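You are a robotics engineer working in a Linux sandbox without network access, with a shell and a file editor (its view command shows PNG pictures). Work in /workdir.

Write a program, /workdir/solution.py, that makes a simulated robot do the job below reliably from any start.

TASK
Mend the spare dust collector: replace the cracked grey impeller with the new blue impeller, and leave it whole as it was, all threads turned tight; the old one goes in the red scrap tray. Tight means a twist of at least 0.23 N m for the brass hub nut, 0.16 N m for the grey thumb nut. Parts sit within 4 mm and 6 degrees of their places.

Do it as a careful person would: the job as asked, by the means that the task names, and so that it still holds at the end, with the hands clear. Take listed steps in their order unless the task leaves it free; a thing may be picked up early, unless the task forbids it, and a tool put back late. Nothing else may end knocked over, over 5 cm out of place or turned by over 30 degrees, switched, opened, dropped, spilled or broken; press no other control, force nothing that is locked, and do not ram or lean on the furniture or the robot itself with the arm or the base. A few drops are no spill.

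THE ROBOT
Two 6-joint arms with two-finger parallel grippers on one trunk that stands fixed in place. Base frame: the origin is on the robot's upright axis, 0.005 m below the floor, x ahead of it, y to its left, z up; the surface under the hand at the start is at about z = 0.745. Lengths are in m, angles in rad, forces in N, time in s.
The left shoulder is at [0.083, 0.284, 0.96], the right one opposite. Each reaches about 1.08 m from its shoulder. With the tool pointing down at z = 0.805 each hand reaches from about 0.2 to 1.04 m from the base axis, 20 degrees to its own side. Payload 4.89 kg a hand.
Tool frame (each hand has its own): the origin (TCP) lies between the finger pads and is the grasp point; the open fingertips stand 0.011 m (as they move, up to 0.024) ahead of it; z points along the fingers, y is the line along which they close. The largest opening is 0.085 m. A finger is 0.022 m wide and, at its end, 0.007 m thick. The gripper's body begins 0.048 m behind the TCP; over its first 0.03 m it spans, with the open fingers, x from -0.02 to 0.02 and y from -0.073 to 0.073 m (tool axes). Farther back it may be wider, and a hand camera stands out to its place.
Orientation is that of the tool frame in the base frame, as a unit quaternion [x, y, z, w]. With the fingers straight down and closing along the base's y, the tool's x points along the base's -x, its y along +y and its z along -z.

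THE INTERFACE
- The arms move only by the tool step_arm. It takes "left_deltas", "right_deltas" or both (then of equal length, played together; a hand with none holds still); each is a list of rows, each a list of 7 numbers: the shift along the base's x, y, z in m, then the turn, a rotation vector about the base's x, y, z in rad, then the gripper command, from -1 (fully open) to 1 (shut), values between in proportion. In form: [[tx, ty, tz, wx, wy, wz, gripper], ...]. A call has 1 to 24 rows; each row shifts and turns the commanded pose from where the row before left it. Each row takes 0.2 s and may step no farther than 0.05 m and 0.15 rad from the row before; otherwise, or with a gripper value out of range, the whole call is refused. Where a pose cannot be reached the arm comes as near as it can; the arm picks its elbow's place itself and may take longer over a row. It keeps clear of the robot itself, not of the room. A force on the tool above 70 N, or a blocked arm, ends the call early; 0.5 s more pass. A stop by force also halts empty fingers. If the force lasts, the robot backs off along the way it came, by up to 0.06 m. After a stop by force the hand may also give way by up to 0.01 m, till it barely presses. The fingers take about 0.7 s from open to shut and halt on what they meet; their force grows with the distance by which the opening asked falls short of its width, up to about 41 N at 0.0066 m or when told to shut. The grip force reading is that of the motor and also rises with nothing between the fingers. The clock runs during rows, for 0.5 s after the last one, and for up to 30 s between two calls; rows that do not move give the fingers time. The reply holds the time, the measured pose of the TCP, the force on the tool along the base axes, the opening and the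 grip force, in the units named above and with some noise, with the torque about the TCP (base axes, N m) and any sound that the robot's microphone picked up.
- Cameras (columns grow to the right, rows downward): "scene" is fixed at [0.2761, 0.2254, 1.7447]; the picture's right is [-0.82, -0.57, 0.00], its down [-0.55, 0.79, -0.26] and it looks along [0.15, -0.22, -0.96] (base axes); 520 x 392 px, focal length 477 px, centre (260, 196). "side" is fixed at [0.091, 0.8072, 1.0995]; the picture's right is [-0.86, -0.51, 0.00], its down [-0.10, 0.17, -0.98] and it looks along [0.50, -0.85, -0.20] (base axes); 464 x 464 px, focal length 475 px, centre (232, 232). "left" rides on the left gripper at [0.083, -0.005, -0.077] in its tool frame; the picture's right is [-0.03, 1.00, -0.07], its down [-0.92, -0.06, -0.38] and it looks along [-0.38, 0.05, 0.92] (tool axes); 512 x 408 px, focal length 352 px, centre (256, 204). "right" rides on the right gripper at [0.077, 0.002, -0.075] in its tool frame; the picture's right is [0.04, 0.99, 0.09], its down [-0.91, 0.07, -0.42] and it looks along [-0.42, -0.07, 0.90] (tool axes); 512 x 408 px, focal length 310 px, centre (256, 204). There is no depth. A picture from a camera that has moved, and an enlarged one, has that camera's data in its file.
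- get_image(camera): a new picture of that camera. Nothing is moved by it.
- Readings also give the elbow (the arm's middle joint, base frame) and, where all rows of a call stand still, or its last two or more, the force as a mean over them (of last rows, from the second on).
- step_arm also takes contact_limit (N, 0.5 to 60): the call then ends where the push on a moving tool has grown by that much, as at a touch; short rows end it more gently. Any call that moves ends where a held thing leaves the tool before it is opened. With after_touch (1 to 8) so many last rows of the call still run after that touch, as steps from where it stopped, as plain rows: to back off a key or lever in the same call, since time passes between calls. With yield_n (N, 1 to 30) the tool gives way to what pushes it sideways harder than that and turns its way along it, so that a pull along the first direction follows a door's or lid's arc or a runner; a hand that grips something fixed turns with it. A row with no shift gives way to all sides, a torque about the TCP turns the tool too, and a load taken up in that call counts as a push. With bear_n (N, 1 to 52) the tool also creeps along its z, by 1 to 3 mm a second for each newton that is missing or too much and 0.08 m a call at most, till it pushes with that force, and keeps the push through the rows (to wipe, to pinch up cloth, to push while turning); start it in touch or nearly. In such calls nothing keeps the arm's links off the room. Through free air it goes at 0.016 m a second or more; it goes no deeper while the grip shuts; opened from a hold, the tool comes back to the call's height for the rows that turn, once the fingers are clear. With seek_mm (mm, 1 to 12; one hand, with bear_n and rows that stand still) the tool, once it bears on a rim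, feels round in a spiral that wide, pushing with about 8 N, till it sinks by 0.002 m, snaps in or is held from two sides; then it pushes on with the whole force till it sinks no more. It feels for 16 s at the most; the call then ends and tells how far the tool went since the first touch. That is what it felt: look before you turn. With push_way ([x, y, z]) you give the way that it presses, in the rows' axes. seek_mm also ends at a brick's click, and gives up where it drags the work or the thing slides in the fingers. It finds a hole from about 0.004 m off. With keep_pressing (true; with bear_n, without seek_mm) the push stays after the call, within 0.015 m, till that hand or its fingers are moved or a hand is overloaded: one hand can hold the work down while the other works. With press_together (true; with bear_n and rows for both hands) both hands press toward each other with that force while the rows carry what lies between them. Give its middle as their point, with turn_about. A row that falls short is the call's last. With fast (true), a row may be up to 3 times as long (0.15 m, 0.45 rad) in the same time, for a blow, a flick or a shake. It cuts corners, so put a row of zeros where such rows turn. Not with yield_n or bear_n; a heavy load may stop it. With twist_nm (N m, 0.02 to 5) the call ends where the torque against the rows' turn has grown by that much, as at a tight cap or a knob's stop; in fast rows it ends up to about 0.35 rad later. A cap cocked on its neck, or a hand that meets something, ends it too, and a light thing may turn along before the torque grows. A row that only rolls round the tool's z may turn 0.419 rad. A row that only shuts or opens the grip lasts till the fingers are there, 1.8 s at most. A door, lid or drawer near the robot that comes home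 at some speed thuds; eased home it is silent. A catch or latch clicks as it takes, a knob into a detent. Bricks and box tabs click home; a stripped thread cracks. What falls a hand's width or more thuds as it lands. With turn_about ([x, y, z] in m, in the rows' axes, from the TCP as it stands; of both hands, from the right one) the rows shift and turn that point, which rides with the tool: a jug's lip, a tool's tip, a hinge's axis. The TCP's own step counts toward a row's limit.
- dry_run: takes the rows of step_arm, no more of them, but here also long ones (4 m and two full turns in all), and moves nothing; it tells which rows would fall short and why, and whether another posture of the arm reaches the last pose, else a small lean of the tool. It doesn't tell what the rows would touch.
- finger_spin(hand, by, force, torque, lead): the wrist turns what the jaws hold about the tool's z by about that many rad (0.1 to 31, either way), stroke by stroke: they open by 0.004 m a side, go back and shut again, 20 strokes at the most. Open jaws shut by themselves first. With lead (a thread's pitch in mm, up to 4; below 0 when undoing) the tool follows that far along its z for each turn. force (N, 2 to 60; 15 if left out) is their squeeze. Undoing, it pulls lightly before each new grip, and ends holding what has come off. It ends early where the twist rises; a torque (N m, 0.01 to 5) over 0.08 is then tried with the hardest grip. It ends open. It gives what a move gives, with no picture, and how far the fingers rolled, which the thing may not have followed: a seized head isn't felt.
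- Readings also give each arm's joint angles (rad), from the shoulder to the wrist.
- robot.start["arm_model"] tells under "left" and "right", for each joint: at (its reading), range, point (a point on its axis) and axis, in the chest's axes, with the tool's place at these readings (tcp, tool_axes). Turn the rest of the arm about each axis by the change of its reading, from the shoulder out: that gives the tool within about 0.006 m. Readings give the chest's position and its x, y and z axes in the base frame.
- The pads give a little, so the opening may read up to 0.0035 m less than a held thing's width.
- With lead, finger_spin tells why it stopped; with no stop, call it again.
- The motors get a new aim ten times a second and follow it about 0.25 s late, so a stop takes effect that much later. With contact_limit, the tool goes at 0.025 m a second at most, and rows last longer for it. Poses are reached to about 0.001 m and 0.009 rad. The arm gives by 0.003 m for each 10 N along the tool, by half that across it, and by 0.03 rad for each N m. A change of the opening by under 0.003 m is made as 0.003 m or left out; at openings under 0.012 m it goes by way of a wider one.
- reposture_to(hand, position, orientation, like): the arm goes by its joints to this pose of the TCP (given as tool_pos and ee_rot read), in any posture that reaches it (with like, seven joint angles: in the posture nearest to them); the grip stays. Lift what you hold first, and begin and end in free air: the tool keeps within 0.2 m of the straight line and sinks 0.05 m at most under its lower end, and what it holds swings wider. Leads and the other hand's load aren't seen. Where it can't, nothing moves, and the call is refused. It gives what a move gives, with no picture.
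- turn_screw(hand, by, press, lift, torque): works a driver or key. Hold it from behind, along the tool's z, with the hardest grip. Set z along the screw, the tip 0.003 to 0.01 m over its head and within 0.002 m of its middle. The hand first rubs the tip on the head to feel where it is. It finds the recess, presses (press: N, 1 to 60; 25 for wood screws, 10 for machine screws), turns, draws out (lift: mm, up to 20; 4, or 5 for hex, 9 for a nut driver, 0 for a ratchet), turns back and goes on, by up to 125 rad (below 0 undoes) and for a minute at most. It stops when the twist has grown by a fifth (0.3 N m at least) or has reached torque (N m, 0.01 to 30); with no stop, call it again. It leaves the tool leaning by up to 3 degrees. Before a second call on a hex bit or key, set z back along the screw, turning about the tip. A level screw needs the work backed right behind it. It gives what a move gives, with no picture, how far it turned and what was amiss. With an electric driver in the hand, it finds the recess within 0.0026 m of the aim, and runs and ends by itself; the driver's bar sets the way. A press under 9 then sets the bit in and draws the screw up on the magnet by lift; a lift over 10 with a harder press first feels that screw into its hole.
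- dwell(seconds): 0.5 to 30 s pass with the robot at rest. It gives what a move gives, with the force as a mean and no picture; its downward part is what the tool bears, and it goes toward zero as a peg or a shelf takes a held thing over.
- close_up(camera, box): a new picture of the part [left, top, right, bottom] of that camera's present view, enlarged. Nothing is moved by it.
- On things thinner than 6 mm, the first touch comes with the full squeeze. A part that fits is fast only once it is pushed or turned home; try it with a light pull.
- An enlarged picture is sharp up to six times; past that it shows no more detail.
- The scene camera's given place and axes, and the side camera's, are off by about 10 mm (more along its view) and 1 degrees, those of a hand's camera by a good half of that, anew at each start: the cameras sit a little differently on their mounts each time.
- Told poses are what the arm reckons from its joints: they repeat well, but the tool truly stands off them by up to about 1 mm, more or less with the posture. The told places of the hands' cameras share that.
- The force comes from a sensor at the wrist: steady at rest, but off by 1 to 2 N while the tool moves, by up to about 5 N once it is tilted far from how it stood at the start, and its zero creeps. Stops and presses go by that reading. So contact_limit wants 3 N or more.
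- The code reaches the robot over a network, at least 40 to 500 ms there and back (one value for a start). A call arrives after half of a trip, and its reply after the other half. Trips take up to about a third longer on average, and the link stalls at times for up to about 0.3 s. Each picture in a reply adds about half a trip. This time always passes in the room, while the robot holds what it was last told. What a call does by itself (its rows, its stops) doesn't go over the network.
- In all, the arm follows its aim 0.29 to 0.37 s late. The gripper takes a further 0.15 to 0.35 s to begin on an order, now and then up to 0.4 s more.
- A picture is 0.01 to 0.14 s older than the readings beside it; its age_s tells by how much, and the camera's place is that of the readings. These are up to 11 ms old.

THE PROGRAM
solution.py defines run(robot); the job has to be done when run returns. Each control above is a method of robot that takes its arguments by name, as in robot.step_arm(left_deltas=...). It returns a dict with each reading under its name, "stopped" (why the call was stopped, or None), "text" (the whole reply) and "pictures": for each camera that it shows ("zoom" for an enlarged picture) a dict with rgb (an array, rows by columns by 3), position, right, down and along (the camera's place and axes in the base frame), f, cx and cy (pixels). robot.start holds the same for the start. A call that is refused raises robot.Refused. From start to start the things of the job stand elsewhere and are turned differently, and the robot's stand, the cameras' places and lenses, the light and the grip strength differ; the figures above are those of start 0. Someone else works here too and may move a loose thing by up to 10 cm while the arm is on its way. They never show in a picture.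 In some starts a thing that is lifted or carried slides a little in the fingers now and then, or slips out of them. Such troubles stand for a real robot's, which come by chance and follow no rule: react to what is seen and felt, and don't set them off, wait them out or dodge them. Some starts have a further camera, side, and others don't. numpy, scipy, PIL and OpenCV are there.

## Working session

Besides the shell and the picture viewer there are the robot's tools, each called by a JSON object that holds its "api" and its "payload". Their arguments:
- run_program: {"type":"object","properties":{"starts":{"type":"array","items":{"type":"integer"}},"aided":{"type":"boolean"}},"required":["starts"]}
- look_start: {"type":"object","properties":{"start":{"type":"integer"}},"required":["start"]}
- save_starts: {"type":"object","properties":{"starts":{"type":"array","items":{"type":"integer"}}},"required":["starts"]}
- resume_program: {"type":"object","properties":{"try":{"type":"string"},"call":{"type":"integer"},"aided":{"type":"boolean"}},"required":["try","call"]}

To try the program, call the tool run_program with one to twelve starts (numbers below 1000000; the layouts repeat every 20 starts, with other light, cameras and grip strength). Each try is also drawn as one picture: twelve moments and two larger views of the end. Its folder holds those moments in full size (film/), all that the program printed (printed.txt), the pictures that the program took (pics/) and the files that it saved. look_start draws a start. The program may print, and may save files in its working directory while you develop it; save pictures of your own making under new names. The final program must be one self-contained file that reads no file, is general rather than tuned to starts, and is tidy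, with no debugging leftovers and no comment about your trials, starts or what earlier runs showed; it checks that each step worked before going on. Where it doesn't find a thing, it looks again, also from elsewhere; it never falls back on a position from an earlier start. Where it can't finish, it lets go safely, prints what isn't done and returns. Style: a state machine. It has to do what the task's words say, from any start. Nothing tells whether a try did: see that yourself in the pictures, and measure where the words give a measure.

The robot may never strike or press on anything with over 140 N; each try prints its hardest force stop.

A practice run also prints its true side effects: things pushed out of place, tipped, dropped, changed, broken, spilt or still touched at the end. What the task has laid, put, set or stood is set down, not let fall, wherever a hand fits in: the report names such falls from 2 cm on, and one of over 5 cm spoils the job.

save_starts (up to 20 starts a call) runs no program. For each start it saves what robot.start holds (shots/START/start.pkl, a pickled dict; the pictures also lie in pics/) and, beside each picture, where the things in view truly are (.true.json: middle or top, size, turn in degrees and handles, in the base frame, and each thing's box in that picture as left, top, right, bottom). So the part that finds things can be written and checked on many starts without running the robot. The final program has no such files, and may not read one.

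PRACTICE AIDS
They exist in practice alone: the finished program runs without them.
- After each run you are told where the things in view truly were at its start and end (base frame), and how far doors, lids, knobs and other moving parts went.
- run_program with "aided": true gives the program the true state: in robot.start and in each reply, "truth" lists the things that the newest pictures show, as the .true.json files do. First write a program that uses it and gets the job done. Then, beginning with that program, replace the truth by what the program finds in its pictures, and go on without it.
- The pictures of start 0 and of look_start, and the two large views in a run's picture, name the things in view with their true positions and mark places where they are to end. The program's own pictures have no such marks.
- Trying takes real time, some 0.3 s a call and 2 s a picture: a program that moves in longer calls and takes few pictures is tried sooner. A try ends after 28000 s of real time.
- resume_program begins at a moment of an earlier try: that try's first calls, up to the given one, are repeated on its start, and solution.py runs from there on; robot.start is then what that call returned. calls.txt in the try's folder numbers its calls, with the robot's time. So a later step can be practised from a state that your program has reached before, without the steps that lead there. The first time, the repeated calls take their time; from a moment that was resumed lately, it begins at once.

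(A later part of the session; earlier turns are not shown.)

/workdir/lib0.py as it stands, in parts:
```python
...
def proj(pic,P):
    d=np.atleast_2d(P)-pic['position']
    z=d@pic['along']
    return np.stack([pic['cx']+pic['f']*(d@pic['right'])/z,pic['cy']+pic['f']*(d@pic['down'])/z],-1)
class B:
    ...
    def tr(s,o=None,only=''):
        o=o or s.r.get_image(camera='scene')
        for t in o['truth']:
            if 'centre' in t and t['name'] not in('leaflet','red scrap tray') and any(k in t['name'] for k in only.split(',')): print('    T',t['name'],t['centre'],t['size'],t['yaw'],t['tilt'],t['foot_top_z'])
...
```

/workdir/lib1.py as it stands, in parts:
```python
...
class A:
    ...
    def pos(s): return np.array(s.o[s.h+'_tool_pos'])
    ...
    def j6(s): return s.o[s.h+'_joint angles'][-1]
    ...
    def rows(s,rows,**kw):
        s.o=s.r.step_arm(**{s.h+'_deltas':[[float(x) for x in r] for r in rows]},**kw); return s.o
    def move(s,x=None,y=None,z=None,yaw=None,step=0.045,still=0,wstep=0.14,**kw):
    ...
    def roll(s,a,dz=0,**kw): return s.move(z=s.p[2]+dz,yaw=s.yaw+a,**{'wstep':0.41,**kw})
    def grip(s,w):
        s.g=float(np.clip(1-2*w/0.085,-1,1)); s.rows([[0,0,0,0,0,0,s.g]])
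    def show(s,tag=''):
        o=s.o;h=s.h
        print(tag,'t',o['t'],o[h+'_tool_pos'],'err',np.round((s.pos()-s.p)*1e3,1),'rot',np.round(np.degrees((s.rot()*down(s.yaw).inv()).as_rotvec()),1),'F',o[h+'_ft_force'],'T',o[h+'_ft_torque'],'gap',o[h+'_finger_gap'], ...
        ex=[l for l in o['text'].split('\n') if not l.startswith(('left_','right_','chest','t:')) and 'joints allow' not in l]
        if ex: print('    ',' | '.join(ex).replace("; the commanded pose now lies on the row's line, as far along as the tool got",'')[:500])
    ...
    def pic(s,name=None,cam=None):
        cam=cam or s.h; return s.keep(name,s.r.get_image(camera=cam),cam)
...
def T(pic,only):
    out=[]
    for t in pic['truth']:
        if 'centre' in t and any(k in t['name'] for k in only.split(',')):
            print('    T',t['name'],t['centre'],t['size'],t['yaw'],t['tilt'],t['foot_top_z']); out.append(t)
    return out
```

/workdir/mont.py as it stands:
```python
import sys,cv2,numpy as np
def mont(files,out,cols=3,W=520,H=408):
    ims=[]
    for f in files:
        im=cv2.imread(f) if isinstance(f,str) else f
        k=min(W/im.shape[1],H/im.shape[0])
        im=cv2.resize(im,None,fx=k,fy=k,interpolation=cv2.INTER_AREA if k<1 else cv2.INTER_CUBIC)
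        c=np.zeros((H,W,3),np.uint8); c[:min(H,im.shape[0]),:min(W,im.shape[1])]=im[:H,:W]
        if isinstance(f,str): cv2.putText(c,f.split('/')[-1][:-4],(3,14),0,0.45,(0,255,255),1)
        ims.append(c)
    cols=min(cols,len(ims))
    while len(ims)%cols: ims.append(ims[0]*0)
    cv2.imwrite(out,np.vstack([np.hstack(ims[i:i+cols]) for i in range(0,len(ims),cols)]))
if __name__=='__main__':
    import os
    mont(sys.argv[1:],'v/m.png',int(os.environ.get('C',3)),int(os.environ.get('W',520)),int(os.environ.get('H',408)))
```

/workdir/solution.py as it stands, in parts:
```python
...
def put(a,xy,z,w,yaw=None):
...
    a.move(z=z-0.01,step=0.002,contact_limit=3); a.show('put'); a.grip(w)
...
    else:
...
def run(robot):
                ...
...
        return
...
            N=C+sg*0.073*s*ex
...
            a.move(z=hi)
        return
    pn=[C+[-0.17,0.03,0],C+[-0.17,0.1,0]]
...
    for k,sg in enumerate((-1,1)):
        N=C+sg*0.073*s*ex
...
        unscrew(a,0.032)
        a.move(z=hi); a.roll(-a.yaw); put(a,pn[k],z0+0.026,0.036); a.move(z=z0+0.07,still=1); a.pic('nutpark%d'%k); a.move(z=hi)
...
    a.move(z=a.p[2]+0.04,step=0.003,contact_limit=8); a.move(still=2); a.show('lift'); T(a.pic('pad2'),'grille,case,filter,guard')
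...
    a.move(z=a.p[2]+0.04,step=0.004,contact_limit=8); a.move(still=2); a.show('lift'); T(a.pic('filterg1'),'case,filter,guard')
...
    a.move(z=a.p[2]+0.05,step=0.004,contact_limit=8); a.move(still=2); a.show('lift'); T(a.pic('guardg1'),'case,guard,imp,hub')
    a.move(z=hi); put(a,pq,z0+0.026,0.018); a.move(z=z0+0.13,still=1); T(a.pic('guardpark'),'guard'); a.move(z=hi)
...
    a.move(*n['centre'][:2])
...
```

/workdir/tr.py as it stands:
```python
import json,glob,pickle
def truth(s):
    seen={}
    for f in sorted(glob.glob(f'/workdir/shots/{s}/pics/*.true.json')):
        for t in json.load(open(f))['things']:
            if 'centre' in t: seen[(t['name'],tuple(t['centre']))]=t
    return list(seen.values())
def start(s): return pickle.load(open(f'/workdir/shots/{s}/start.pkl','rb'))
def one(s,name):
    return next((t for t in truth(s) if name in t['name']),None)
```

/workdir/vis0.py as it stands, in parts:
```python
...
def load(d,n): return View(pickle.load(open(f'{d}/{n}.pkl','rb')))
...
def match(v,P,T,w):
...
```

View /workdir/v/m.png

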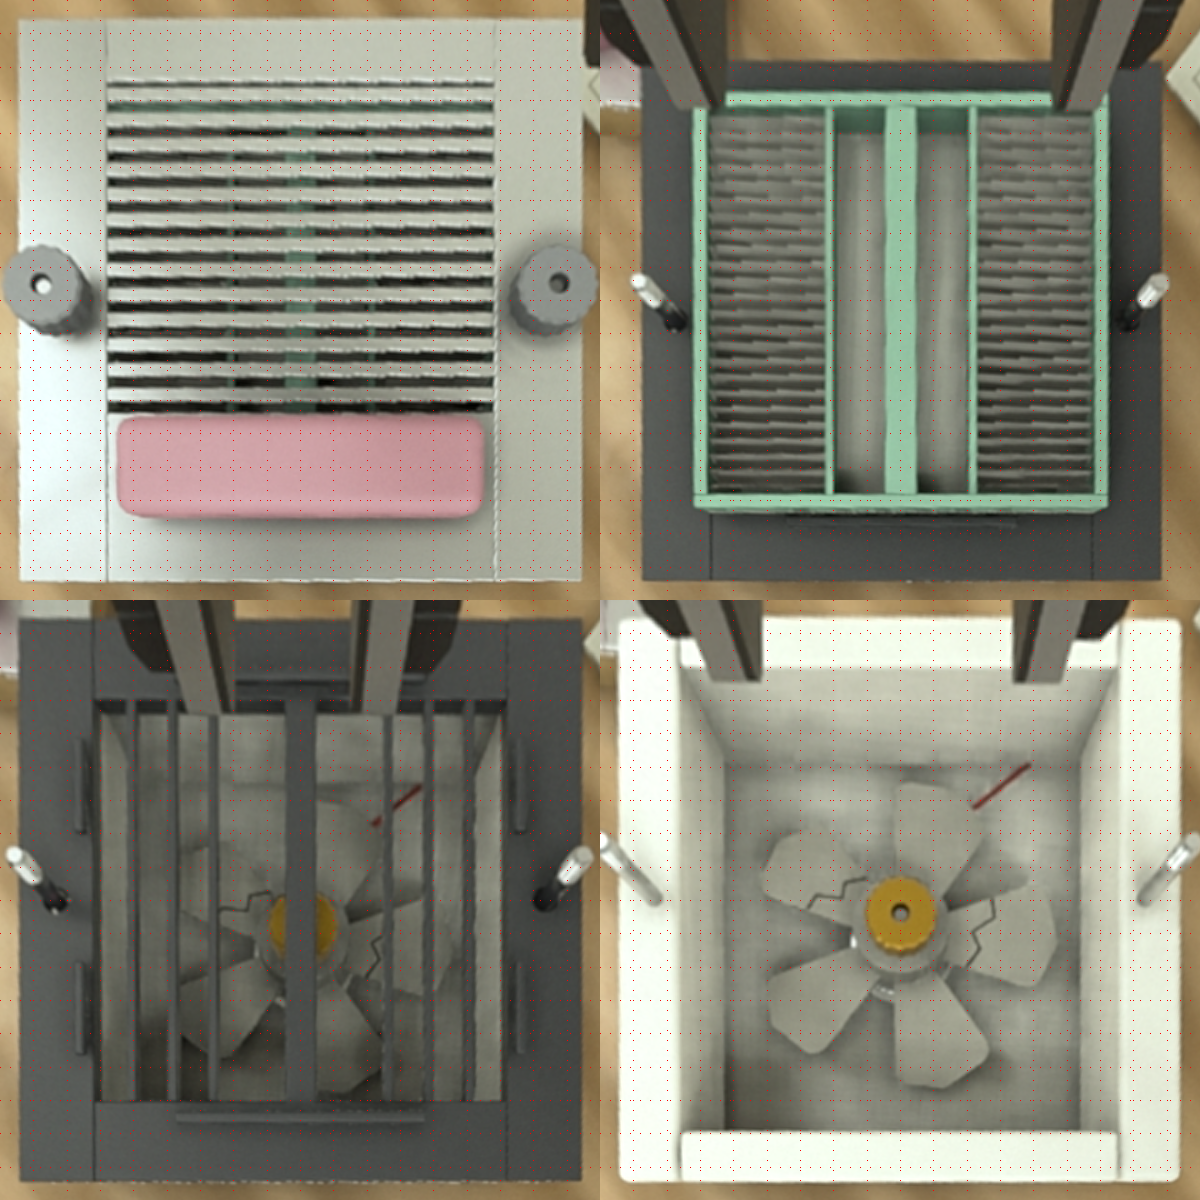

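```bash
cd /workdir
cat lib1.py > solution.py; cat >> solution.py <<'EOF'
import sys
def settle(a,goal,n=4):
    for i in range(n):
        e=np.array(goal[:2])-a.pos()[:2]
        if np.linalg.norm(e)<0.00035: break
        a.rows([[*e,0,0,0,0,a.g]])
def unscrew(a,w):
    a.roll(-2.9-a.j6())
    for i in range(12):
        a.grip(0)
        if i>=6:
            if not a.move(z=a.p[2]+0.006,step=0.002,contact_limit=3): break
        a.roll(5.8,0.00092)
        a.grip(w); a.roll(-5.8)
def put(a,xy,z,w,yaw=None):
    if a.move(*xy[:2],yaw=yaw,step=0.03): a.show('CARRY STOP')
    if a.move(z=z+0.01): a.show('CARRY STOP')
    a.move(z=z-0.01,step=0.002,contact_limit=3); a.show('put'); a.grip(w)
def curve(a,w,mode):
    a.roll(0-a.j6()); a.move(still=4); a.show('zero'); a.grip(0); a.move(still=3); a.show('grip')
    for i in range(8):
        a.roll(0.03,still=3); a.show('undo %d'%i)
    a.roll(2,0.0003); T(a.pic(),'nut,case')
    a.move(z=a.p[2]-0.003,still=3); a.show('press')
    if mode=='steps':
        a.roll(-1.6,-0.0003)
        for i in range(45):
            a.roll(-0.06,still=2); a.show('tight %d'%i)
            if i%5==4: T(a.pic(),'nut,case,crack')
    else:
        for lim in (0.1,0.1,0.1):
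            a.roll(-2.4,wstep=0.1,twist_nm=lim); a.show('twist'); a.move(still=4); a.show('after'); T(a.pic(),'nut,case,crack')
    a.move(z=a.p[2]+0.003); a.grip(w); a.move(still=4); a.show('open'); T(a.pic(),'nut,case')
def run(robot):
    sys.stdout=open('log.txt','w',buffering=1)
    a=A(robot,'left'); r=A(robot,'right')
    c=T(robot.start,'case')[0]; C=np.array(c['centre']); yaw=np.radians(c['yaw']); z0=c['foot_top_z'][0]; s=c['size'][0]/0.169; C[2]=z0
    ex=np.array([np.cos(yaw),np.sin(yaw),0]); ey=np.array([-np.sin(yaw),np.cos(yaw),0]); ez=np.array([0,0,1.])
    lay={-41:0,-94:1,-45:4,-125:7,-90:12,-108:14,-82:16}[int(c['yaw'])]
    r.move(z=1.13); r.move(0.32,-0.62,1.13); a.move(z=1.13); a.move(0.3,0.72,1.13); a.show('away')
    a.pic('scene0','scene')
    Y=yaw+np.pi/2; hi=z0+0.19
    a.move(*C[:2],yaw=Y)
    for k,(dy,f,l,z) in enumerate([(0,0,0,0.33),(0,0,0.09,0.3),(0,0,-0.09,0.3),(-1.7,0,0,0.22),(1.7,0,0,0.22),(0,0,0,0.2)]):
        a.move(*(C+f*ey+l*ex)[:2],z0+z); a.roll(Y+dy-a.yaw); a.move(still=1); a.pic('cal%d'%k)
    a.grip(0.02); a.move(z=z0+0.094*s+0.034); a.move(z=z0+0.1,step=0.002,contact_limit=3); a.show('touch'); a.move(z=hi)
    if lay==12:
        rng=np.random.default_rng(0)
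        for mode in range(3):
            for i in range(10):
                g=C[:2]+rng.uniform(-.07,.07,2); a.move(*g); es=[]
                for k in range(5):
                    e=np.array([*g,hi])-a.pos(); es.append(np.round(e*1e3,1).tolist())
                    if mode==0: a.rows([[*e,0,0,0,a.g]])
                    if mode==1: a.rows([[e[0]+.003,e[1]+.003,e[2]+0.003,0,0,0,a.g],[0,0,0,0,0,0,a.g],[-.003,-.003,-.003,0,0,0,a.g]])
                    if mode==2: a.rows([[*(e*0.5),0,0,0,a.g]])
                print('pos',mode,es)
        return
    if lay in(1,14,16):
        for sg,mode in ((-1,'twist'),(1,'steps')):
            N=C+sg*0.073*s*ex
            a.grip(0.036); a.move(*N[:2],hi); a.move(z=z0+0.094*s+0.0265,still=1); settle(a,N)
            if lay==16 and sg==-1:
                a.grip(0); a.roll(1.5); a.grip(0.034)
                a.o=robot.finger_spin(hand='left',by=6,lead=1,torque=0.22); a.show('finger_spin'); T(a.pic(),'nut,case'); robot.start.update(a.o); a=A(robot,'left',0.2)
            else: curve(a,0.034,mode)
            a.move(z=hi)
        return
    pn=[C+[-0.17,0.03,0],C+[-0.17,0.1,0]]
    pg=C+[0.0,0.25,0]; pf=C+[-0.1,0.46,0]; pq=C+[0.16,0.46,0]
    for k,sg in enumerate((-1,1)):
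        N=C+sg*0.073*s*ex
        a.grip(0.036); a.move(*N[:2],hi); a.move(z=z0+0.094*s+0.0255,still=1); settle(a,N)
        unscrew(a,0.032)
        a.move(z=hi); a.roll(-a.yaw); put(a,pn[k],z0+0.026,0.036); a.move(z=z0+0.07,still=1); a.pic('nutpark%d'%k); a.move(z=hi)
    P=C-0.0503*s*ey; YG=Y-np.pi/2 if Y>-0.3 else Y+np.pi/2
    a.grip(0.05); a.roll(YG-a.yaw); a.move(*P[:2]); a.move(z=z0+0.094*s+0.0255,still=1); a.grip(0); a.move(still=2); a.show('pad')
    a.move(z=a.p[2]+0.04,step=0.003,contact_limit=8); a.move(still=2); a.show('lift'); T(a.pic('pad2'),'grille,case,filter,guard')
    a.move(z=hi); put(a,P-C+pg,z0+0.02*s+0.0255,0.05); a.move(z=hi); p=a.pic('grillepark');C[:2]=T(a.pic(None,'scene'),'case')[0]['centre'][:2]
    a.move(*C[:2],yaw=Y); a.pic('filter'); a.grip(0.014); a.move(z=z0+0.091*s+0.03); settle(a,C); a.move(z=z0+0.091*s+0.015,step=0.002,contact_limit=3); a.show('in filter'); a.grip(0); a.show('grip')
    a.move(z=a.p[2]+0.04,step=0.004,contact_limit=8); a.move(still=2); a.show('lift'); T(a.pic('filterg1'),'case,filter,guard')
    a.move(z=hi); put(a,pf,z0+0.032,0.014); a.move(z=z0+0.13,still=1); T(a.pic('filterpark'),'filter'); a.move(z=hi)
    a.move(*C[:2]); a.pic('guard'); a.grip(0.018); a.move(z=z0+0.078*s+0.03); a.move(z=z0+0.065*s+0.024,step=0.002,contact_limit=3); a.show('in guard'); a.grip(0); a.show('grip')
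    a.move(z=a.p[2]+0.05,step=0.004,contact_limit=8); a.move(still=2); a.show('lift'); T(a.pic('guardg1'),'case,guard,imp,hub')
    a.move(z=hi); put(a,pq,z0+0.026,0.018); a.move(z=z0+0.13,still=1); T(a.pic('guardpark'),'guard'); a.move(z=hi)
    a.grip(0.036); a.move(*C[:2]); p=a.pic('open'); n=T(p,'hub')[0]; zn=n['foot_top_z'][0]
    a.move(*n['centre'][:2])
    if a.move(z=zn+0.0265,step=0.004,contact_limit=4): return
    settle(a,n['centre'])
    curve(a,0.034,'twist' if lay==0 else 'steps'); a.move(z=hi)
EOF
```

```text
(no output)
```

{"api": "run_program", "payload": {"starts": [20,21,27,32,36], "aided": true}}

```text
start 20: the program ran to its end; ended at 380 s after 221 calls; force stops 0; side effects: none; picture: runs/009_start20/film.png
truly, at the start (base frame, m): spare dust collector case middle [0.53, 0.168, 0.797], turned -41.0 degrees; blue impeller middle [0.35, -0.072, 0.755], turned 127.0 degrees; fan guard middle [0.53, 0.168, 0.817], turned -41.0 degrees; pleated filter cassette middle [0.53, 0.168, 0.828], turned -41.0 degrees; padded grille middle [0.53, 0.168, 0.839], turned -41.0 degrees; grey thumb nut middle [0.475, 0.216, 0.845], turned -41.0 degrees; grey thumb nut middle [0.585, 0.12, 0.845], turned -41.0 degrees; red scrap tray top [0.491, -0.174, 0.749], turned 61.0 degrees; leaflet middle [0.79, -0.033, 0.885], turned -92.0 degrees; red scrap tray middle [0.491, -0.174, 0.761], turned -119.0 degrees
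truly, at the end (base frame, m): spare dust collector case middle [0.529, 0.169, 0.797], turned -41.0 degrees; blue impeller middle [0.35, -0.072, 0.755], turned 127.0 degrees; fan guard middle [0.691, 0.628, 0.751], turned -41.0 degrees; pleated filter cassette middle [0.431, 0.627, 0.754], turned -41.0 degrees; padded grille middle [0.531, 0.418, 0.765], turned -41.0 degrees; brass hub nut middle [0.529, 0.169, 0.794], turned -41.0 degrees; grey thumb nut middle [0.359, 0.198, 0.751], turned -59.0 degrees; grey thumb nut middle [0.359, 0.268, 0.751], turned -52.0 degrees; cracked grey impeller middle [0.531, 0.167, 0.778], turned -41.0 degrees; red scrap tray top [0.491, -0.174, 0.749], turned 61.0 degrees; leaflet middle [0.79, -0.033, 0.885], turned -92.0 degrees; red scrap tray middle [0.491, -0.174, 0.761], turned -119.0 degrees

start 21: the program ran to its end; ended at 184 s after 148 calls; force stops 0; side effects: none; picture: runs/009_start21/film.png
truly, at the start (base frame, m): spare dust collector case middle [0.436, 0.116, 0.799], turned -94.0 degrees; blue impeller middle [0.46, -0.198, 0.757], turned -105.0 degrees; fan guard middle [0.436, 0.116, 0.82], turned -94.0 degrees; pleated filter cassette middle [0.436, 0.116, 0.831], turned -94.0 degrees; padded grille middle [0.436, 0.116, 0.842], turned -94.0 degrees; grey thumb nut middle [0.442, 0.191, 0.849], turned -94.0 degrees; grey thumb nut middle [0.431, 0.041, 0.849], turned -94.0 degrees; red scrap tray top [0.62, -0.216, 0.75], turned 90.0 degrees; red scrap tray middle [0.62, -0.216, 0.762], turned -90.0 degrees; leaflet middle [0.752, 0.139, 0.883], turned -74.0 degrees; bag of cotton pads middle [0.922, 0.463, 0.846], turned -98.0 degrees; polish remover bottle middle [0.855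, -0.193, 0.814], turned 66.0 degrees
truly, at the end (base frame, m): spare dust collector case middle [0.435, 0.116, 0.799], turned -95.0 degrees; blue impeller middle [0.46, -0.198, 0.757], turned -105.0 degrees; fan guard middle [0.435, 0.116, 0.82], turned -95.0 degrees; pleated filter cassette middle [0.435, 0.116, 0.831], turned -95.0 degrees; padded grille middle [0.435, 0.116, 0.842], turned -95.0 degrees; grey thumb nut middle [0.442, 0.191, 0.849], turned -103.0 degrees; grey thumb nut middle [0.429, 0.041, 0.849], turned -151.0 degrees; red scrap tray top [0.62, -0.216, 0.75], turned 90.0 degrees; leaflet middle [0.752, 0.139, 0.883], turned -74.0 degrees; red scrap tray middle [0.62, -0.216, 0.762], turned -90.0 degrees

start 27: the program ran to its end; ended at 461 s after 277 calls; force stops 0; side effects: none; picture: runs/009_start27/film.png
truly, at the start (base frame, m): spare dust collector case middle [0.603, 0.147, 0.799], turned -125.0 degrees; blue impeller middle [0.486, -0.26, 0.754], turned 10.0 degrees; fan guard middle [0.603, 0.147, 0.82], turned -125.0 degrees; pleated filter cassette middle [0.603, 0.147, 0.831], turned -125.0 degrees; padded grille middle [0.603, 0.147, 0.843], turned -125.0 degrees; grey thumb nut middle [0.648, 0.21, 0.85], turned -125.0 degrees; grey thumb nut middle [0.559, 0.083, 0.85], turned -125.0 degrees; red scrap tray top [0.669, -0.241, 0.748], turned 80.0 degrees; red scrap tray middle [0.669, -0.241, 0.759], turned -100.0 degrees; leaflet middle [0.883, -0.035, 0.884], turned -89.0 degrees
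truly, at the end (base frame, m): spare dust collector case middle [0.603, 0.148, 0.799], turned -125.0 degrees; blue impeller middle [0.486, -0.26, 0.754], turned 10.0 degrees; fan guard middle [0.764, 0.608, 0.75], turned -125.0 degrees; padded grille middle [0.604, 0.397, 0.764], turned -125.0 degrees; brass hub nut middle [0.603, 0.148, 0.795], turned -140.0 degrees; grey thumb nut middle [0.431, 0.177, 0.75], turned -174.0 degrees; grey thumb nut middle [0.431, 0.247, 0.75], turned -158.0 degrees; cracked grey impeller middle [0.601, 0.146, 0.778], turned -125.0 degrees; red scrap tray top [0.669, -0.241, 0.748], turned 80.0 degrees; leaflet middle [0.883, -0.035, 0.884], turned -89.0 degrees; red scrap tray middle [0.669, -0.241, 0.759], turned -100.0 degrees

start 32: the program ran to its end; ended at 238 s after 214 calls; force stops 0; side effects: none; picture: runs/009_start32/film.png
truly, at the start (base frame, m): spare dust collector case middle [0.538, 0.224, 0.795], turned -90.0 degrees; blue impeller middle [0.424, 0.043, 0.753], turned 107.0 degrees; fan guard middle [0.538, 0.224, 0.815], turned -90.0 degrees; pleated filter cassette middle [0.538, 0.224, 0.825], turned -90.0 degrees; padded grille middle [0.538, 0.224, 0.836], turned -90.0 degrees; grey thumb nut middle [0.538, 0.297, 0.843], turned -90.0 degrees; grey thumb nut middle [0.537, 0.151, 0.843], turned -90.0 degrees; red scrap tray top [0.387, -0.156, 0.747], turned 94.0 degrees; polish remover bottle middle [0.7, 0.512, 0.811], turned 164.0 degrees; red scrap tray middle [0.387, -0.156, 0.758], turned -86.0 degrees; leaflet middle [0.805, 0.111, 0.87], turned -103.0 degrees
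truly, at the end (base frame, m): spare dust collector case middle [0.538, 0.224, 0.795], turned -90.0 degrees; blue impeller middle [0.424, 0.043, 0.753], turned 107.0 degrees; fan guard middle [0.538, 0.224, 0.815], turned -90.0 degrees; pleated filter cassette middle [0.538, 0.224, 0.825], turned -90.0 degrees; padded grille middle [0.538, 0.224, 0.836], turned -90.0 degrees; grey thumb nut middle [0.538, 0.297, 0.843], turned -90.0 degrees; grey thumb nut middle [0.537, 0.151, 0.843], turned -90.0 degrees; red scrap tray top [0.387, -0.156, 0.747], turned 94.0 degrees; leaflet middle [0.805, 0.111, 0.87], turned -103.0 degrees; red scrap tray middle [0.387, -0.156, 0.758], turned -86.0 degrees; polish remover bottle middle [0.7, 0.512, 0.811], turned 164.0 degrees

start 36: the program ran to its end; ended at 166 s after 125 calls; force stops 0; side effects: none; picture: runs/009_start36/film.png
truly, at the start (base frame, m): spare dust collector case middle [0.542, 0.013, 0.792], turned -82.0 degrees; blue impeller middle [0.359, -0.132, 0.748], turned -111.0 degrees; fan guard middle [0.542, 0.013, 0.813], turned -82.0 degrees; pleated filter cassette middle [0.542, 0.013, 0.824], turned -82.0 degrees; padded grille middle [0.542, 0.013, 0.836], turned -82.0 degrees; grey thumb nut middle [0.531, 0.09, 0.843], turned -82.0 degrees; grey thumb nut middle [0.552, -0.063, 0.843], turned -82.0 degrees; red scrap tray top [0.551, -0.28, 0.741], turned 97.0 degrees; red scrap tray middle [0.551, -0.28, 0.751], turned -83.0 degrees; leaflet middle [0.797, -0.138, 0.88], turned -89.0 degrees; bag of cotton pads middle [0.707, -0.548, 0.837], turned 69.0 degrees
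truly, at the end (base frame, m): spare dust collector case middle [0.542, 0.013, 0.792], turned -82.0 degrees; blue impeller middle [0.359, -0.132, 0.748], turned -111.0 degrees; fan guard middle [0.542, 0.013, 0.813], turned -82.0 degrees; pleated filter cassette middle [0.542, 0.013, 0.824], turned -82.0 degrees; padded grille middle [0.542, 0.013, 0.836], turned -82.0 degrees; grey thumb nut middle [0.531, 0.09, 0.843], turned -90.0 degrees; grey thumb nut middle [0.553, -0.063, 0.843], turned -120.0 degrees; red scrap tray top [0.551, -0.28, 0.741], turned 97.0 degrees; leaflet middle [0.797, -0.138, 0.88], turned -89.0 degrees; red scrap tray middle [0.551, -0.28, 0.751], turned -83.0 degrees
```

```bash
cd /workdir; python3 - <<'EOF'
import re,numpy as np
L=[l for l in open('runs/009_start32/log.txt') if l.startswith('pos')]
for m in range(3):
    E=np.array([eval(l[6:]) for l in L if l[4]==str(m)]); print(m); print(np.round(np.linalg.norm(E[...,:2],axis=2),1).T)
for s in (21,36,20,27):
    print('==',s); out=''
    for l in open(f'runs/009_start{s}/log.txt'):
        m=re.match(r'(zero|undo|press|tight|twist|after|open|finger_spin|CARRY|touch|away|in filter|pad)\D*?( \d+)? t .*?F (\[.*?\]) T (\[.*?\]) gap (\S+) gf (\S+) j6 (\S+)',l)
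        if m:
            F=eval(m[3]);T=eval(m[4])
            if m[1] in('undo','tight'): out+=' %s%d'%(m[1][0],round(T[2]*100))
            elif m[1] in('touch','away','CARRY'): out+='\n'+l[:75]
            else: out+=('\n' if m[1]=='zero' else ' ')+'[%s Fz %.0f T %.2f j %s]'%(m[1],F[2],T[2],m[7])+(' gf'+m[6] if m[1]=='press' else '')
        elif l.startswith('     ') and 'force on the tool' not in l: out+=' <'+l.strip()[:150]+'>'
    print(out)
EOF
```

```text
0
[[0.9 0.1 0.4 0.7 0.4 0.3 0.2 0.9 0.5 0.6]
 [0.2 0.3 0.5 0.4 0.6 0.5 0.1 0.4 0.5 0.2]
 [0.3 0.3 0.3 0.8 0.6 0.5 0.1 0.4 1.2 0.6]
 [0.9 0.8 0.7 0.4 0.4 0.9 0.7 0.5 0.4 0.7]
 [0.1 0.3 0.2 0.4 0.7 0.6 0.4 0.5 0.4 0.5]]
1
[[0.4 0.5 0.6 0.6 0.6 0.5 0.6 0.9 0.1 0.8]
 [0.9 0.7 0.3 0.3 0.9 0.4 0.8 0.7 0.2 1.3]
 [0.4 0.6 0.2 0.3 0.1 0.6 0.4 1.1 0.3 0.7]
 [0.9 0.3 0.1 1.1 0.2 0.7 0.4 0.3 0.2 0.3]
 [0.5 0.1 0.1 0.7 0.2 0.2 0.6 0.6 0.2 0.1]]
2
[[0.9 0.6 0.5 0.  1.  0.3 0.8 0.6 0.7 0.4]
 [0.4 0.7 0.5 0.1 0.6 0.2 0.4 0.5 0.3 0.4]
 [0.4 0.4 0.5 0.1 0.6 0.3 0.5 0.4 0.3 0.5]
 [0.9 0.2 0.9 0.1 0.7 0.2 0.7 0.8 0.3 0.5]
 [0.9 0.2 0.6 0.1 0.5 0.3 0.4 0.3 0.3 0.7]]
== 21

away t 8.9 [0.3001, 0.7196, 1.1301] err [ 0.1 -0.4  0.1] rot [-0.1 -0.1  0.
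touch t 40.7 [0.4361, 0.1161, 0.8673] err [0.1 0.1 0. ] rot [ 0.1 -0.1 -0. 
[zero Fz 0 T 0.03 j -0.002] u-8 u-9 u-2 u13 u-3 u-5 u2 u1 [press Fz 7 T 0.01 j 2.244] gf74.0 [twist Fz -0 T -0.08 j 0.096] <stopped in row 23 (left hand): the torque grew by the amount asked; the commanded pose is now the measured one> [after Fz 0 T -0.08 j 0.098] [twist Fz 1 T -0.13 j -0.101] <stopped in row 4 (left hand): the torque grew by the amount asked; the commanded pose is now the measured one> [after Fz 3 T 0.06 j -0.093] [twist Fz 0 T -0.26 j -0.195] <stopped in row 3 (left hand): the torque grew by the amount asked; the commanded pose is now the measured one> [after Fz -0 T 0.04 j -0.18] [open Fz -0 T 0.02 j -0.178]
[zero Fz 0 T 0.04 j 0.003] u-10 u-7 u12 u7 u-4 u0 u-3 u-1 [press Fz 7 T 0.02 j 2.248] gf73.7 t3 t4 t3 t3 t3 t3 t9 t-3 t0 t-5 t-12 t14 t-10 t29 t19 t22 t38 t48 t22 t53 t48 t36 t55 t61 t82 t70 t69 t67 t91 t88 t87 t77 t54 t59 t50 t66 t68 t69 t69 t73 t58 t68 t85 t88 t72 [open Fz 0 T 0.03 j -2.049]
== 36

away t 7.8 [0.2999, 0.7208, 1.1301] err [-0.1  0.8  0.1] rot [-0.3 -0.2  0.
touch t 42.6 [0.5411, 0.0136, 0.8602] err [-0.9  0.6  0. ] rot [-0.1  0.1 - [finger_spin Fz -0 T 0.01 j 0.281] <fingers rolled: 1.396 | strokes: 3 | stopped: the twist at the wrist rose to the torque asked for>
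[zero Fz 0 T 0.00 j -0.002] u9 u-6 u9 u6 u2 u2 u3 u6 [press Fz 5 T 0.01 j 2.25] gf70.7 t0 t1 t0 t-1 t3 t0 t4 t5 t6 t2 t2 t9 t13 t28 t31 t26 t26 t50 t43 t43 t52 t39 t30 t13 t22 t44 t46 t41 t38 t26 t18 t33 t51 t48 t36 t35 t27 t10 t22 t33 t43 t34 t22 t26 t27 [open Fz -0 T -0.01 j -2.058]
== 20

away t 9.2 [0.2998, 0.7196, 1.1299] err [-0.2 -0.4 -0.1] rot [-0.1 -0.1  0.
touch t 41.4 [0.5295, 0.1682, 0.8631] err [-0.5  0.2  0. ] rot [ 0.1 -0.2   [pad Fz 1 T 0.02 j -0.389] [in filter Fz -0 T 0.01 j 1.096]
[zero Fz 0 T 0.01 j 0.003] u8 u18 u-5 u-6 u1 u-3 u4 u-1 [press Fz 4 T 0.02 j 2.236] gf69.9 [twist Fz 1 T -0.05 j 0.133] <stopped in row 23 (left hand): the torque grew by the amount asked; the commanded pose is now the measured one> [after Fz 1 T 0.05 j 0.143] [twist Fz 0 T -0.08 j 0.105] <stopped in row 2 (left hand): the torque grew by the amount asked; the commanded pose is now the measured one> [after Fz 2 T 0.02 j 0.119] [twist Fz -0 T -0.15 j 0.01] <stopped in row 3 (left hand): the torque grew by the amount asked; the commanded pose is now the measured one> [after Fz 5 T 0.00 j 0.021] [open Fz -0 T 0.00 j 0.021]
== 27

away t 8.2 [0.3007, 0.7205, 1.1305] err [0.7 0.5 0.5] rot [-0.1 -0.2 -0. ] 
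touch t 41.3 [0.6032, 0.1471, 0.8681] err [0.2 0.1 0. ] rot [-0.1 -0.2 -0.  [pad Fz -0 T -0.03 j 1.171] [in filter Fz 0 T 0.00 j -0.37]
[zero Fz 0 T 0.01 j 0.002] u-18 u7 u-4 u-3 u-6 u-3 u-3 u-6 [press Fz 6 T -0.03 j 2.239] gf78.8 t1 t-1 t2 t0 t2 t2 t6 t9 t16 t17 t27 t26 t27 t30 t42 t46 t47 t56 t49 t41 t32 t23 t20 t28 t42 t41 t37 t36 t27 t35 t50 t52 t51 t47 t3 t18 t18 t26 t39 t36 t34 t35 t23 t45 t58 [open Fz -0 T -0.01 j -2.061]
```

```bash
cd /workdir; python3 - <<'EOF'
import re,numpy as np
for s in (21,36,20,27):
    print('==',s); out=''; on=False
    for l in open(f'runs/009_start{s}/log.txt'):
        m=re.match(r'(zero|undo|press|tight|twist|after|open|finger_spin)\D*?( \d+)? t .*?F (\[.*?\]) T (\[.*?\]) gap (\S+) gf (\S+) j6 (\S+)',l)
        if m:
            on=True; last='%s j%.0f'%(m[1],np.degrees(float(m[7])))
        m=re.match(r'    T (.*?) \[.*\] \[.*\] (\S+) (\S+) \[',l)
        if m and on:
            if 'case' in m[1]: out+='\n'+last+': '
            if s in(20,27) and 'thumb' in m[1]: continue
            out+=' %s %s'%(m[1].split()[-1],m[2])
    print(out.replace('\n',' | '))
EOF
grep "^tight" runs/009_start36/log.txt | sed -n '12,22p' | cut -c1-170; grep -il "sound\|crack\b" runs/009*/log.txt
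```

```text
== 21
 | undo j14:  case -94.0 nut 36.0 nut -94.0 | after j6:  case -94.0 nut -87.0 nut -94.0 | after j-5:  case -94.0 nut -98.0 nut -94.0 | after j-10:  case -94.0 nut -102.0 nut -94.0 | open j-10:  case -94.0 nut -102.0 nut -94.0 | undo j13:  case -94.0 nut -102.0 nut 35.0 | tight j20:  case -94.0 nut -102.0 nut -74.0 | tight j3:  case -94.0 nut -102.0 nut -91.0 | tight j-14:  case -94.0 nut -102.0 nut -108.0 | tight j-31:  case -94.0 nut -102.0 nut -123.0 | tight j-48:  case -94.0 nut -102.0 nut -136.0 | tight j-65:  case -94.0 nut -102.0 nut -148.0 | tight j-83:  case -94.0 nut -102.0 nut -149.0 | tight j-100:  case -94.0 nut -103.0 nut -150.0 | tight j-117:  case -94.0 nut -103.0 nut -151.0 | open j-117:  case -95.0 nut -103.0 nut -151.0
== 36
 | finger_spin j16:  case -82.0 nut -90.0 nut -82.0 | undo j14:  case -82.0 nut -90.0 nut 44.0 | tight j20:  case -82.0 nut -90.0 nut -66.0 | tight j3:  case -82.0 nut -90.0 nut -84.0 | tight j-14:  case -82.0 nut -90.0 nut -101.0 | tight j-31:  case -82.0 nut -90.0 nut -116.0 | tight j-49:  case -82.0 nut -90.0 nut -117.0 | tight j-66:  case -82.0 nut -90.0 nut -118.0 | tight j-83:  case -82.0 nut -90.0 nut -119.0 | tight j-100:  case -82.0 nut -90.0 nut -119.0 | tight j-118:  case -82.0 nut -90.0 nut -120.0 | open j-118:  case -82.0 nut -90.0 nut -120.0
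== 20
 | undo j14:  case -39.0 nut 87.0 | after j8:  case -39.0 nut -33.0 impeller -39.0 | after j7:  case -40.0 nut -35.0 impeller -40.0 | after j1:  case -41.0 nut -41.0 impeller -41.0 | open j1:  case -41.0 nut -41.0
== 27
 | undo j14:  case -125.0 nut 3.0 | tight j19:  case -125.0 nut -105.0 impeller -125.0 | tight j3:  case -125.0 nut -122.0 impeller -125.0 | tight j-14:  case -125.0 nut -130.0 impeller -125.0 | tight j-31:  case -125.0 nut -137.0 impeller -125.0 | tight j-49:  case -125.0 nut -138.0 impeller -125.0 | tight j-66:  case -125.0 nut -139.0 impeller -125.0 | tight j-83:  case -125.0 nut -140.0 impeller -125.0 | tight j-100:  case -125.0 nut -140.0 impeller -125.0 | tight j-117:  case -125.0 nut -140.0 impeller -125.0 | open j-118:  case -125.0 nut -140.0
tight 11 t 116.3 [0.5531, -0.0644, 0.8622] err [ 0.3 -0.8  2.1] rot [-0.3 -0.1  0.6] F [-0.1, -3.0, 3.9] T [0.2, -0.27, 0.09] gap 0.0237 gf 71.0 j6 -0.068
tight 12 t 117.6 [0.5529, -0.0643, 0.8622] err [ 0.1 -0.7  2.1] rot [-0.1  0.   0.3] F [1.1, -2.9, 3.6] T [-0.01, 0.08, 0.13] gap 0.0237 gf 69.9 j6 -0.131
tight 13 t 118.9 [0.5528, -0.0643, 0.8622] err [ 0.  -0.7  2.1] rot [-0.3 -0.1  0.6] F [1.2, -3.4, 1.9] T [0.23, -0.36, 0.28] gap 0.0237 gf 70.4 j6 -0.19
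tight 14 t 120.3 [0.5528, -0.0644, 0.8622] err [ 0.  -0.8  2.1] rot [-0.2 -0.1  0.9] F [1.1, -3.2, 3.5] T [0.24, -0.26, 0.31] gap 0.0237 gf 70.3 j6 -0.243
tight 15 t 121.8 [0.5527, -0.0645, 0.8621] err [-0.1 -0.9  2. ] rot [-0.1  0.   0.8] F [-1.7, -3.2, 5.2] T [-0.17, 0.43, 0.26] gap 0.0237 gf 70.5 j6 -0.304
tight 16 t 123.1 [0.5526, -0.0645, 0.8621] err [-0.2 -0.9  2. ] rot [-0.3  0.   0.9] F [-0.9, -3.5, 4.8] T [0.13, 0.27, 0.26] gap 0.0237 gf 70.7 j6 -0.361
tight 17 t 124.4 [0.5526, -0.0646, 0.862] err [-0.2 -1.   1.9] rot [-0.2  0.1  1.2] F [-1.1, -3.3, 4.2] T [-0.15, 0.19, 0.5] gap 0.0237 gf 71.0 j6 -0.421
tight 18 t 125.7 [0.5525, -0.0646, 0.862] err [-0.3 -1.   1.9] rot [-0.3  0.2  1.2] F [-2.2, -3.3, 4.5] T [0.18, -0.11, 0.43] gap 0.0237 gf 70.1 j6 -0.48
tight 19 t 127.0 [0.5524, -0.0646, 0.862] err [-0.4 -1.   1.9] rot [-0.5  0.1  1. ] F [-3.0, -2.9, 5.2] T [0.08, -0.07, 0.43] gap 0.0237 gf 70.7 j6 -0.543
tight 20 t 128.5 [0.5523, -0.0644, 0.8618] err [-0.5 -0.8  1.7] rot [-0.3  0.   0.9] F [-2.4, -3.1, 3.4] T [-0.06, -0.15, 0.52] gap 0.0237 gf 70.8 j6 -0.604
tight 21 t 129.8 [0.5522, -0.0642, 0.8618] err [-0.6 -0.6  1.7] rot [0.  0.3 0.8] F [-2.9, -1.0, 4.9] T [-0.01, 0.07, 0.39] gap 0.0237 gf 70.6 j6 -0.663
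```

```bash
cd /workdir
python3 - <<'EOF'
import tr,numpy as np,cv2,pickle
from lib0 import proj
np.set_printoptions(precision=2,suppress=True,linewidth=160)
R={}
for s in range(40):
    c=tr.one(s,'case'); n=[t for t in tr.truth(s) if 'thumb' in t['name']]; sc=c['size'][0]/0.169; z0=c['foot_top_z'][0]
    for k in('case','guard','filter','grille','thumb','blue'):
        t=tr.one(s,k); R.setdefault(k,[]).append([*((np.array(t['foot_top_z'])-z0)/sc*1e3),*(np.array(t['size'])/sc*1e3)])
    if len(n)==2: R.setdefault('span',[]).append([np.linalg.norm(np.subtract(n[0]['centre'],n[1]['centre']))/sc*500])
for k,v in R.items(): print(k,np.mean(v,0),np.std(v,0))
C={}
for s in range(40):
    d=tr.start(s); p=d['pictures']['scene']; im=cv2.medianBlur(p['rgb'],3).astype(float)
    import json
    T={t['name']:t for t in json.load(open(f'shots/{s}/pics/000_scene.true.json'))['things'] if 'box' in t}
    g=T['padded grille']; sc=g['size'][0]/0.169; y=np.radians(g['yaw']); ex=np.array([np.cos(y),np.sin(y),0]); ey=np.array([-np.sin(y),np.cos(y),0]); G=np.array(g['centre'])
    n=T['grey thumb nut']; off=np.reshape(n['box'],(2,2)).mean(0)-proj(p,n['centre'])[0]
    def col(P):
        u=np.clip((proj(p,P)+off).round().astype(int),0,[519,391]); return np.median(im[u[:,1],u[:,0]],0)
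    C.setdefault('pad',[]).append(col([G-0.05*sc*ey+k*ex+[0,0,.018] for k in(-.03,0,.03)]))
    C.setdefault('grey',[]).append(col([G+a*sc*ey+b*ex*sc for a in(-.045,.045) for b in(-.071,.071)]))
    C.setdefault('table',[]).append(col([G+[0.17*np.cos(a),0.17*np.sin(a),-.094] for a in np.arange(0,6.28,.2)]))
    if 'blue impeller' in T: C.setdefault('blue',[]).append(col([np.array(T['blue impeller']['centre'])+[0.009*np.cos(a),0.009*np.sin(a),.01] for a in np.arange(0,6.28,1)]))
    if 'red scrap tray' in T: C.setdefault('red',[]).append(col([np.array(T['red scrap tray']['centre'])+[0.04*np.cos(a),0.04*np.sin(a),-.01] for a in np.arange(0,6.28,.5)]))
for k,v in C.items():
    v=np.array(v)+4; f=np.stack([np.log(v[:,0]/v[:,1]),np.log(v[:,2]/v[:,1]),v[:,1]],1)
    print(k,'ln R/G',np.percentile(f[:,0],[0,10,50,90,100]),'ln B/G',np.percentile(f[:,1],[0,10,50,90,100]),'G',np.percentile(f[:,2],[0,10,50,90,100]))
EOF
python3 mont.py runs/009_start20/{scene0,cal0,pad2,guardg1}.png runs/009_start27/{cal3,nutpark0,guardpark,open}.png runs/008_start4/{hubheld,impheld,intray,nohubz}.png; C=4 W=400 H=318 python3 mont.py runs/009_start20/{scene0,cal0,pad2,guardg1}.png runs/009_start27/{cal3,nutpark0,guardpark,open}.png runs/008_start4/{hubheld,impheld,intray,nohubz}.png
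```

```text
case [  0.   104.   169.   169.   104.01] [0.   0.45 0.   0.   0.22]
guard [ 65.58  77.8  169.   169.    12.24] [0.43 0.41 0.   0.   0.25]
filter [ 74.    90.99 123.85 123.85  16.94] [0.45 0.43 0.32 0.32 0.24]
grille [ 73.98 113.01 169.   169.    39.01] [0.44 0.28 0.   0.   0.24]
thumb [ 94.37 106.52  22.6   22.6   12.24] [0.42 0.46 0.3  0.3  0.25]
blue [ -0.05  20.62 102.79 104.05  20.76] [0.21 0.41 0.36 0.21 0.25]
span [73.21] [0.2]
pad ln R/G [0.11 0.26 0.32 0.39 0.43] ln B/G [-0.03  0.01  0.07  0.12  0.2 ] G [126.  137.9 155.  178.  232. ]
grey ln R/G [-0.07 -0.03  0.03  0.09  0.12] ln B/G [-0.14 -0.11 -0.07 -0.02  0.04] G [139.5  150.   168.   185.45 233.  ]
table ln R/G [0.04 0.15 0.26 0.3  0.41] ln B/G [-0.63 -0.53 -0.3  -0.17 -0.14] G [ 92.5  108.05 126.25 149.85 172.5 ]
blue ln R/G [-0.74 -0.63 -0.5  -0.41 -0.3 ] ln B/G [0.16 0.27 0.36 0.43 0.47] G [ 98.  103.  122.  140.4 177. ]
red ln R/G [-0.03  0.74  0.87  1.    1.1 ] ln B/G [-0.36 -0.23 -0.1   0.    0.2 ] G [ 68.   69.   75.5  93.6 103. ]
```

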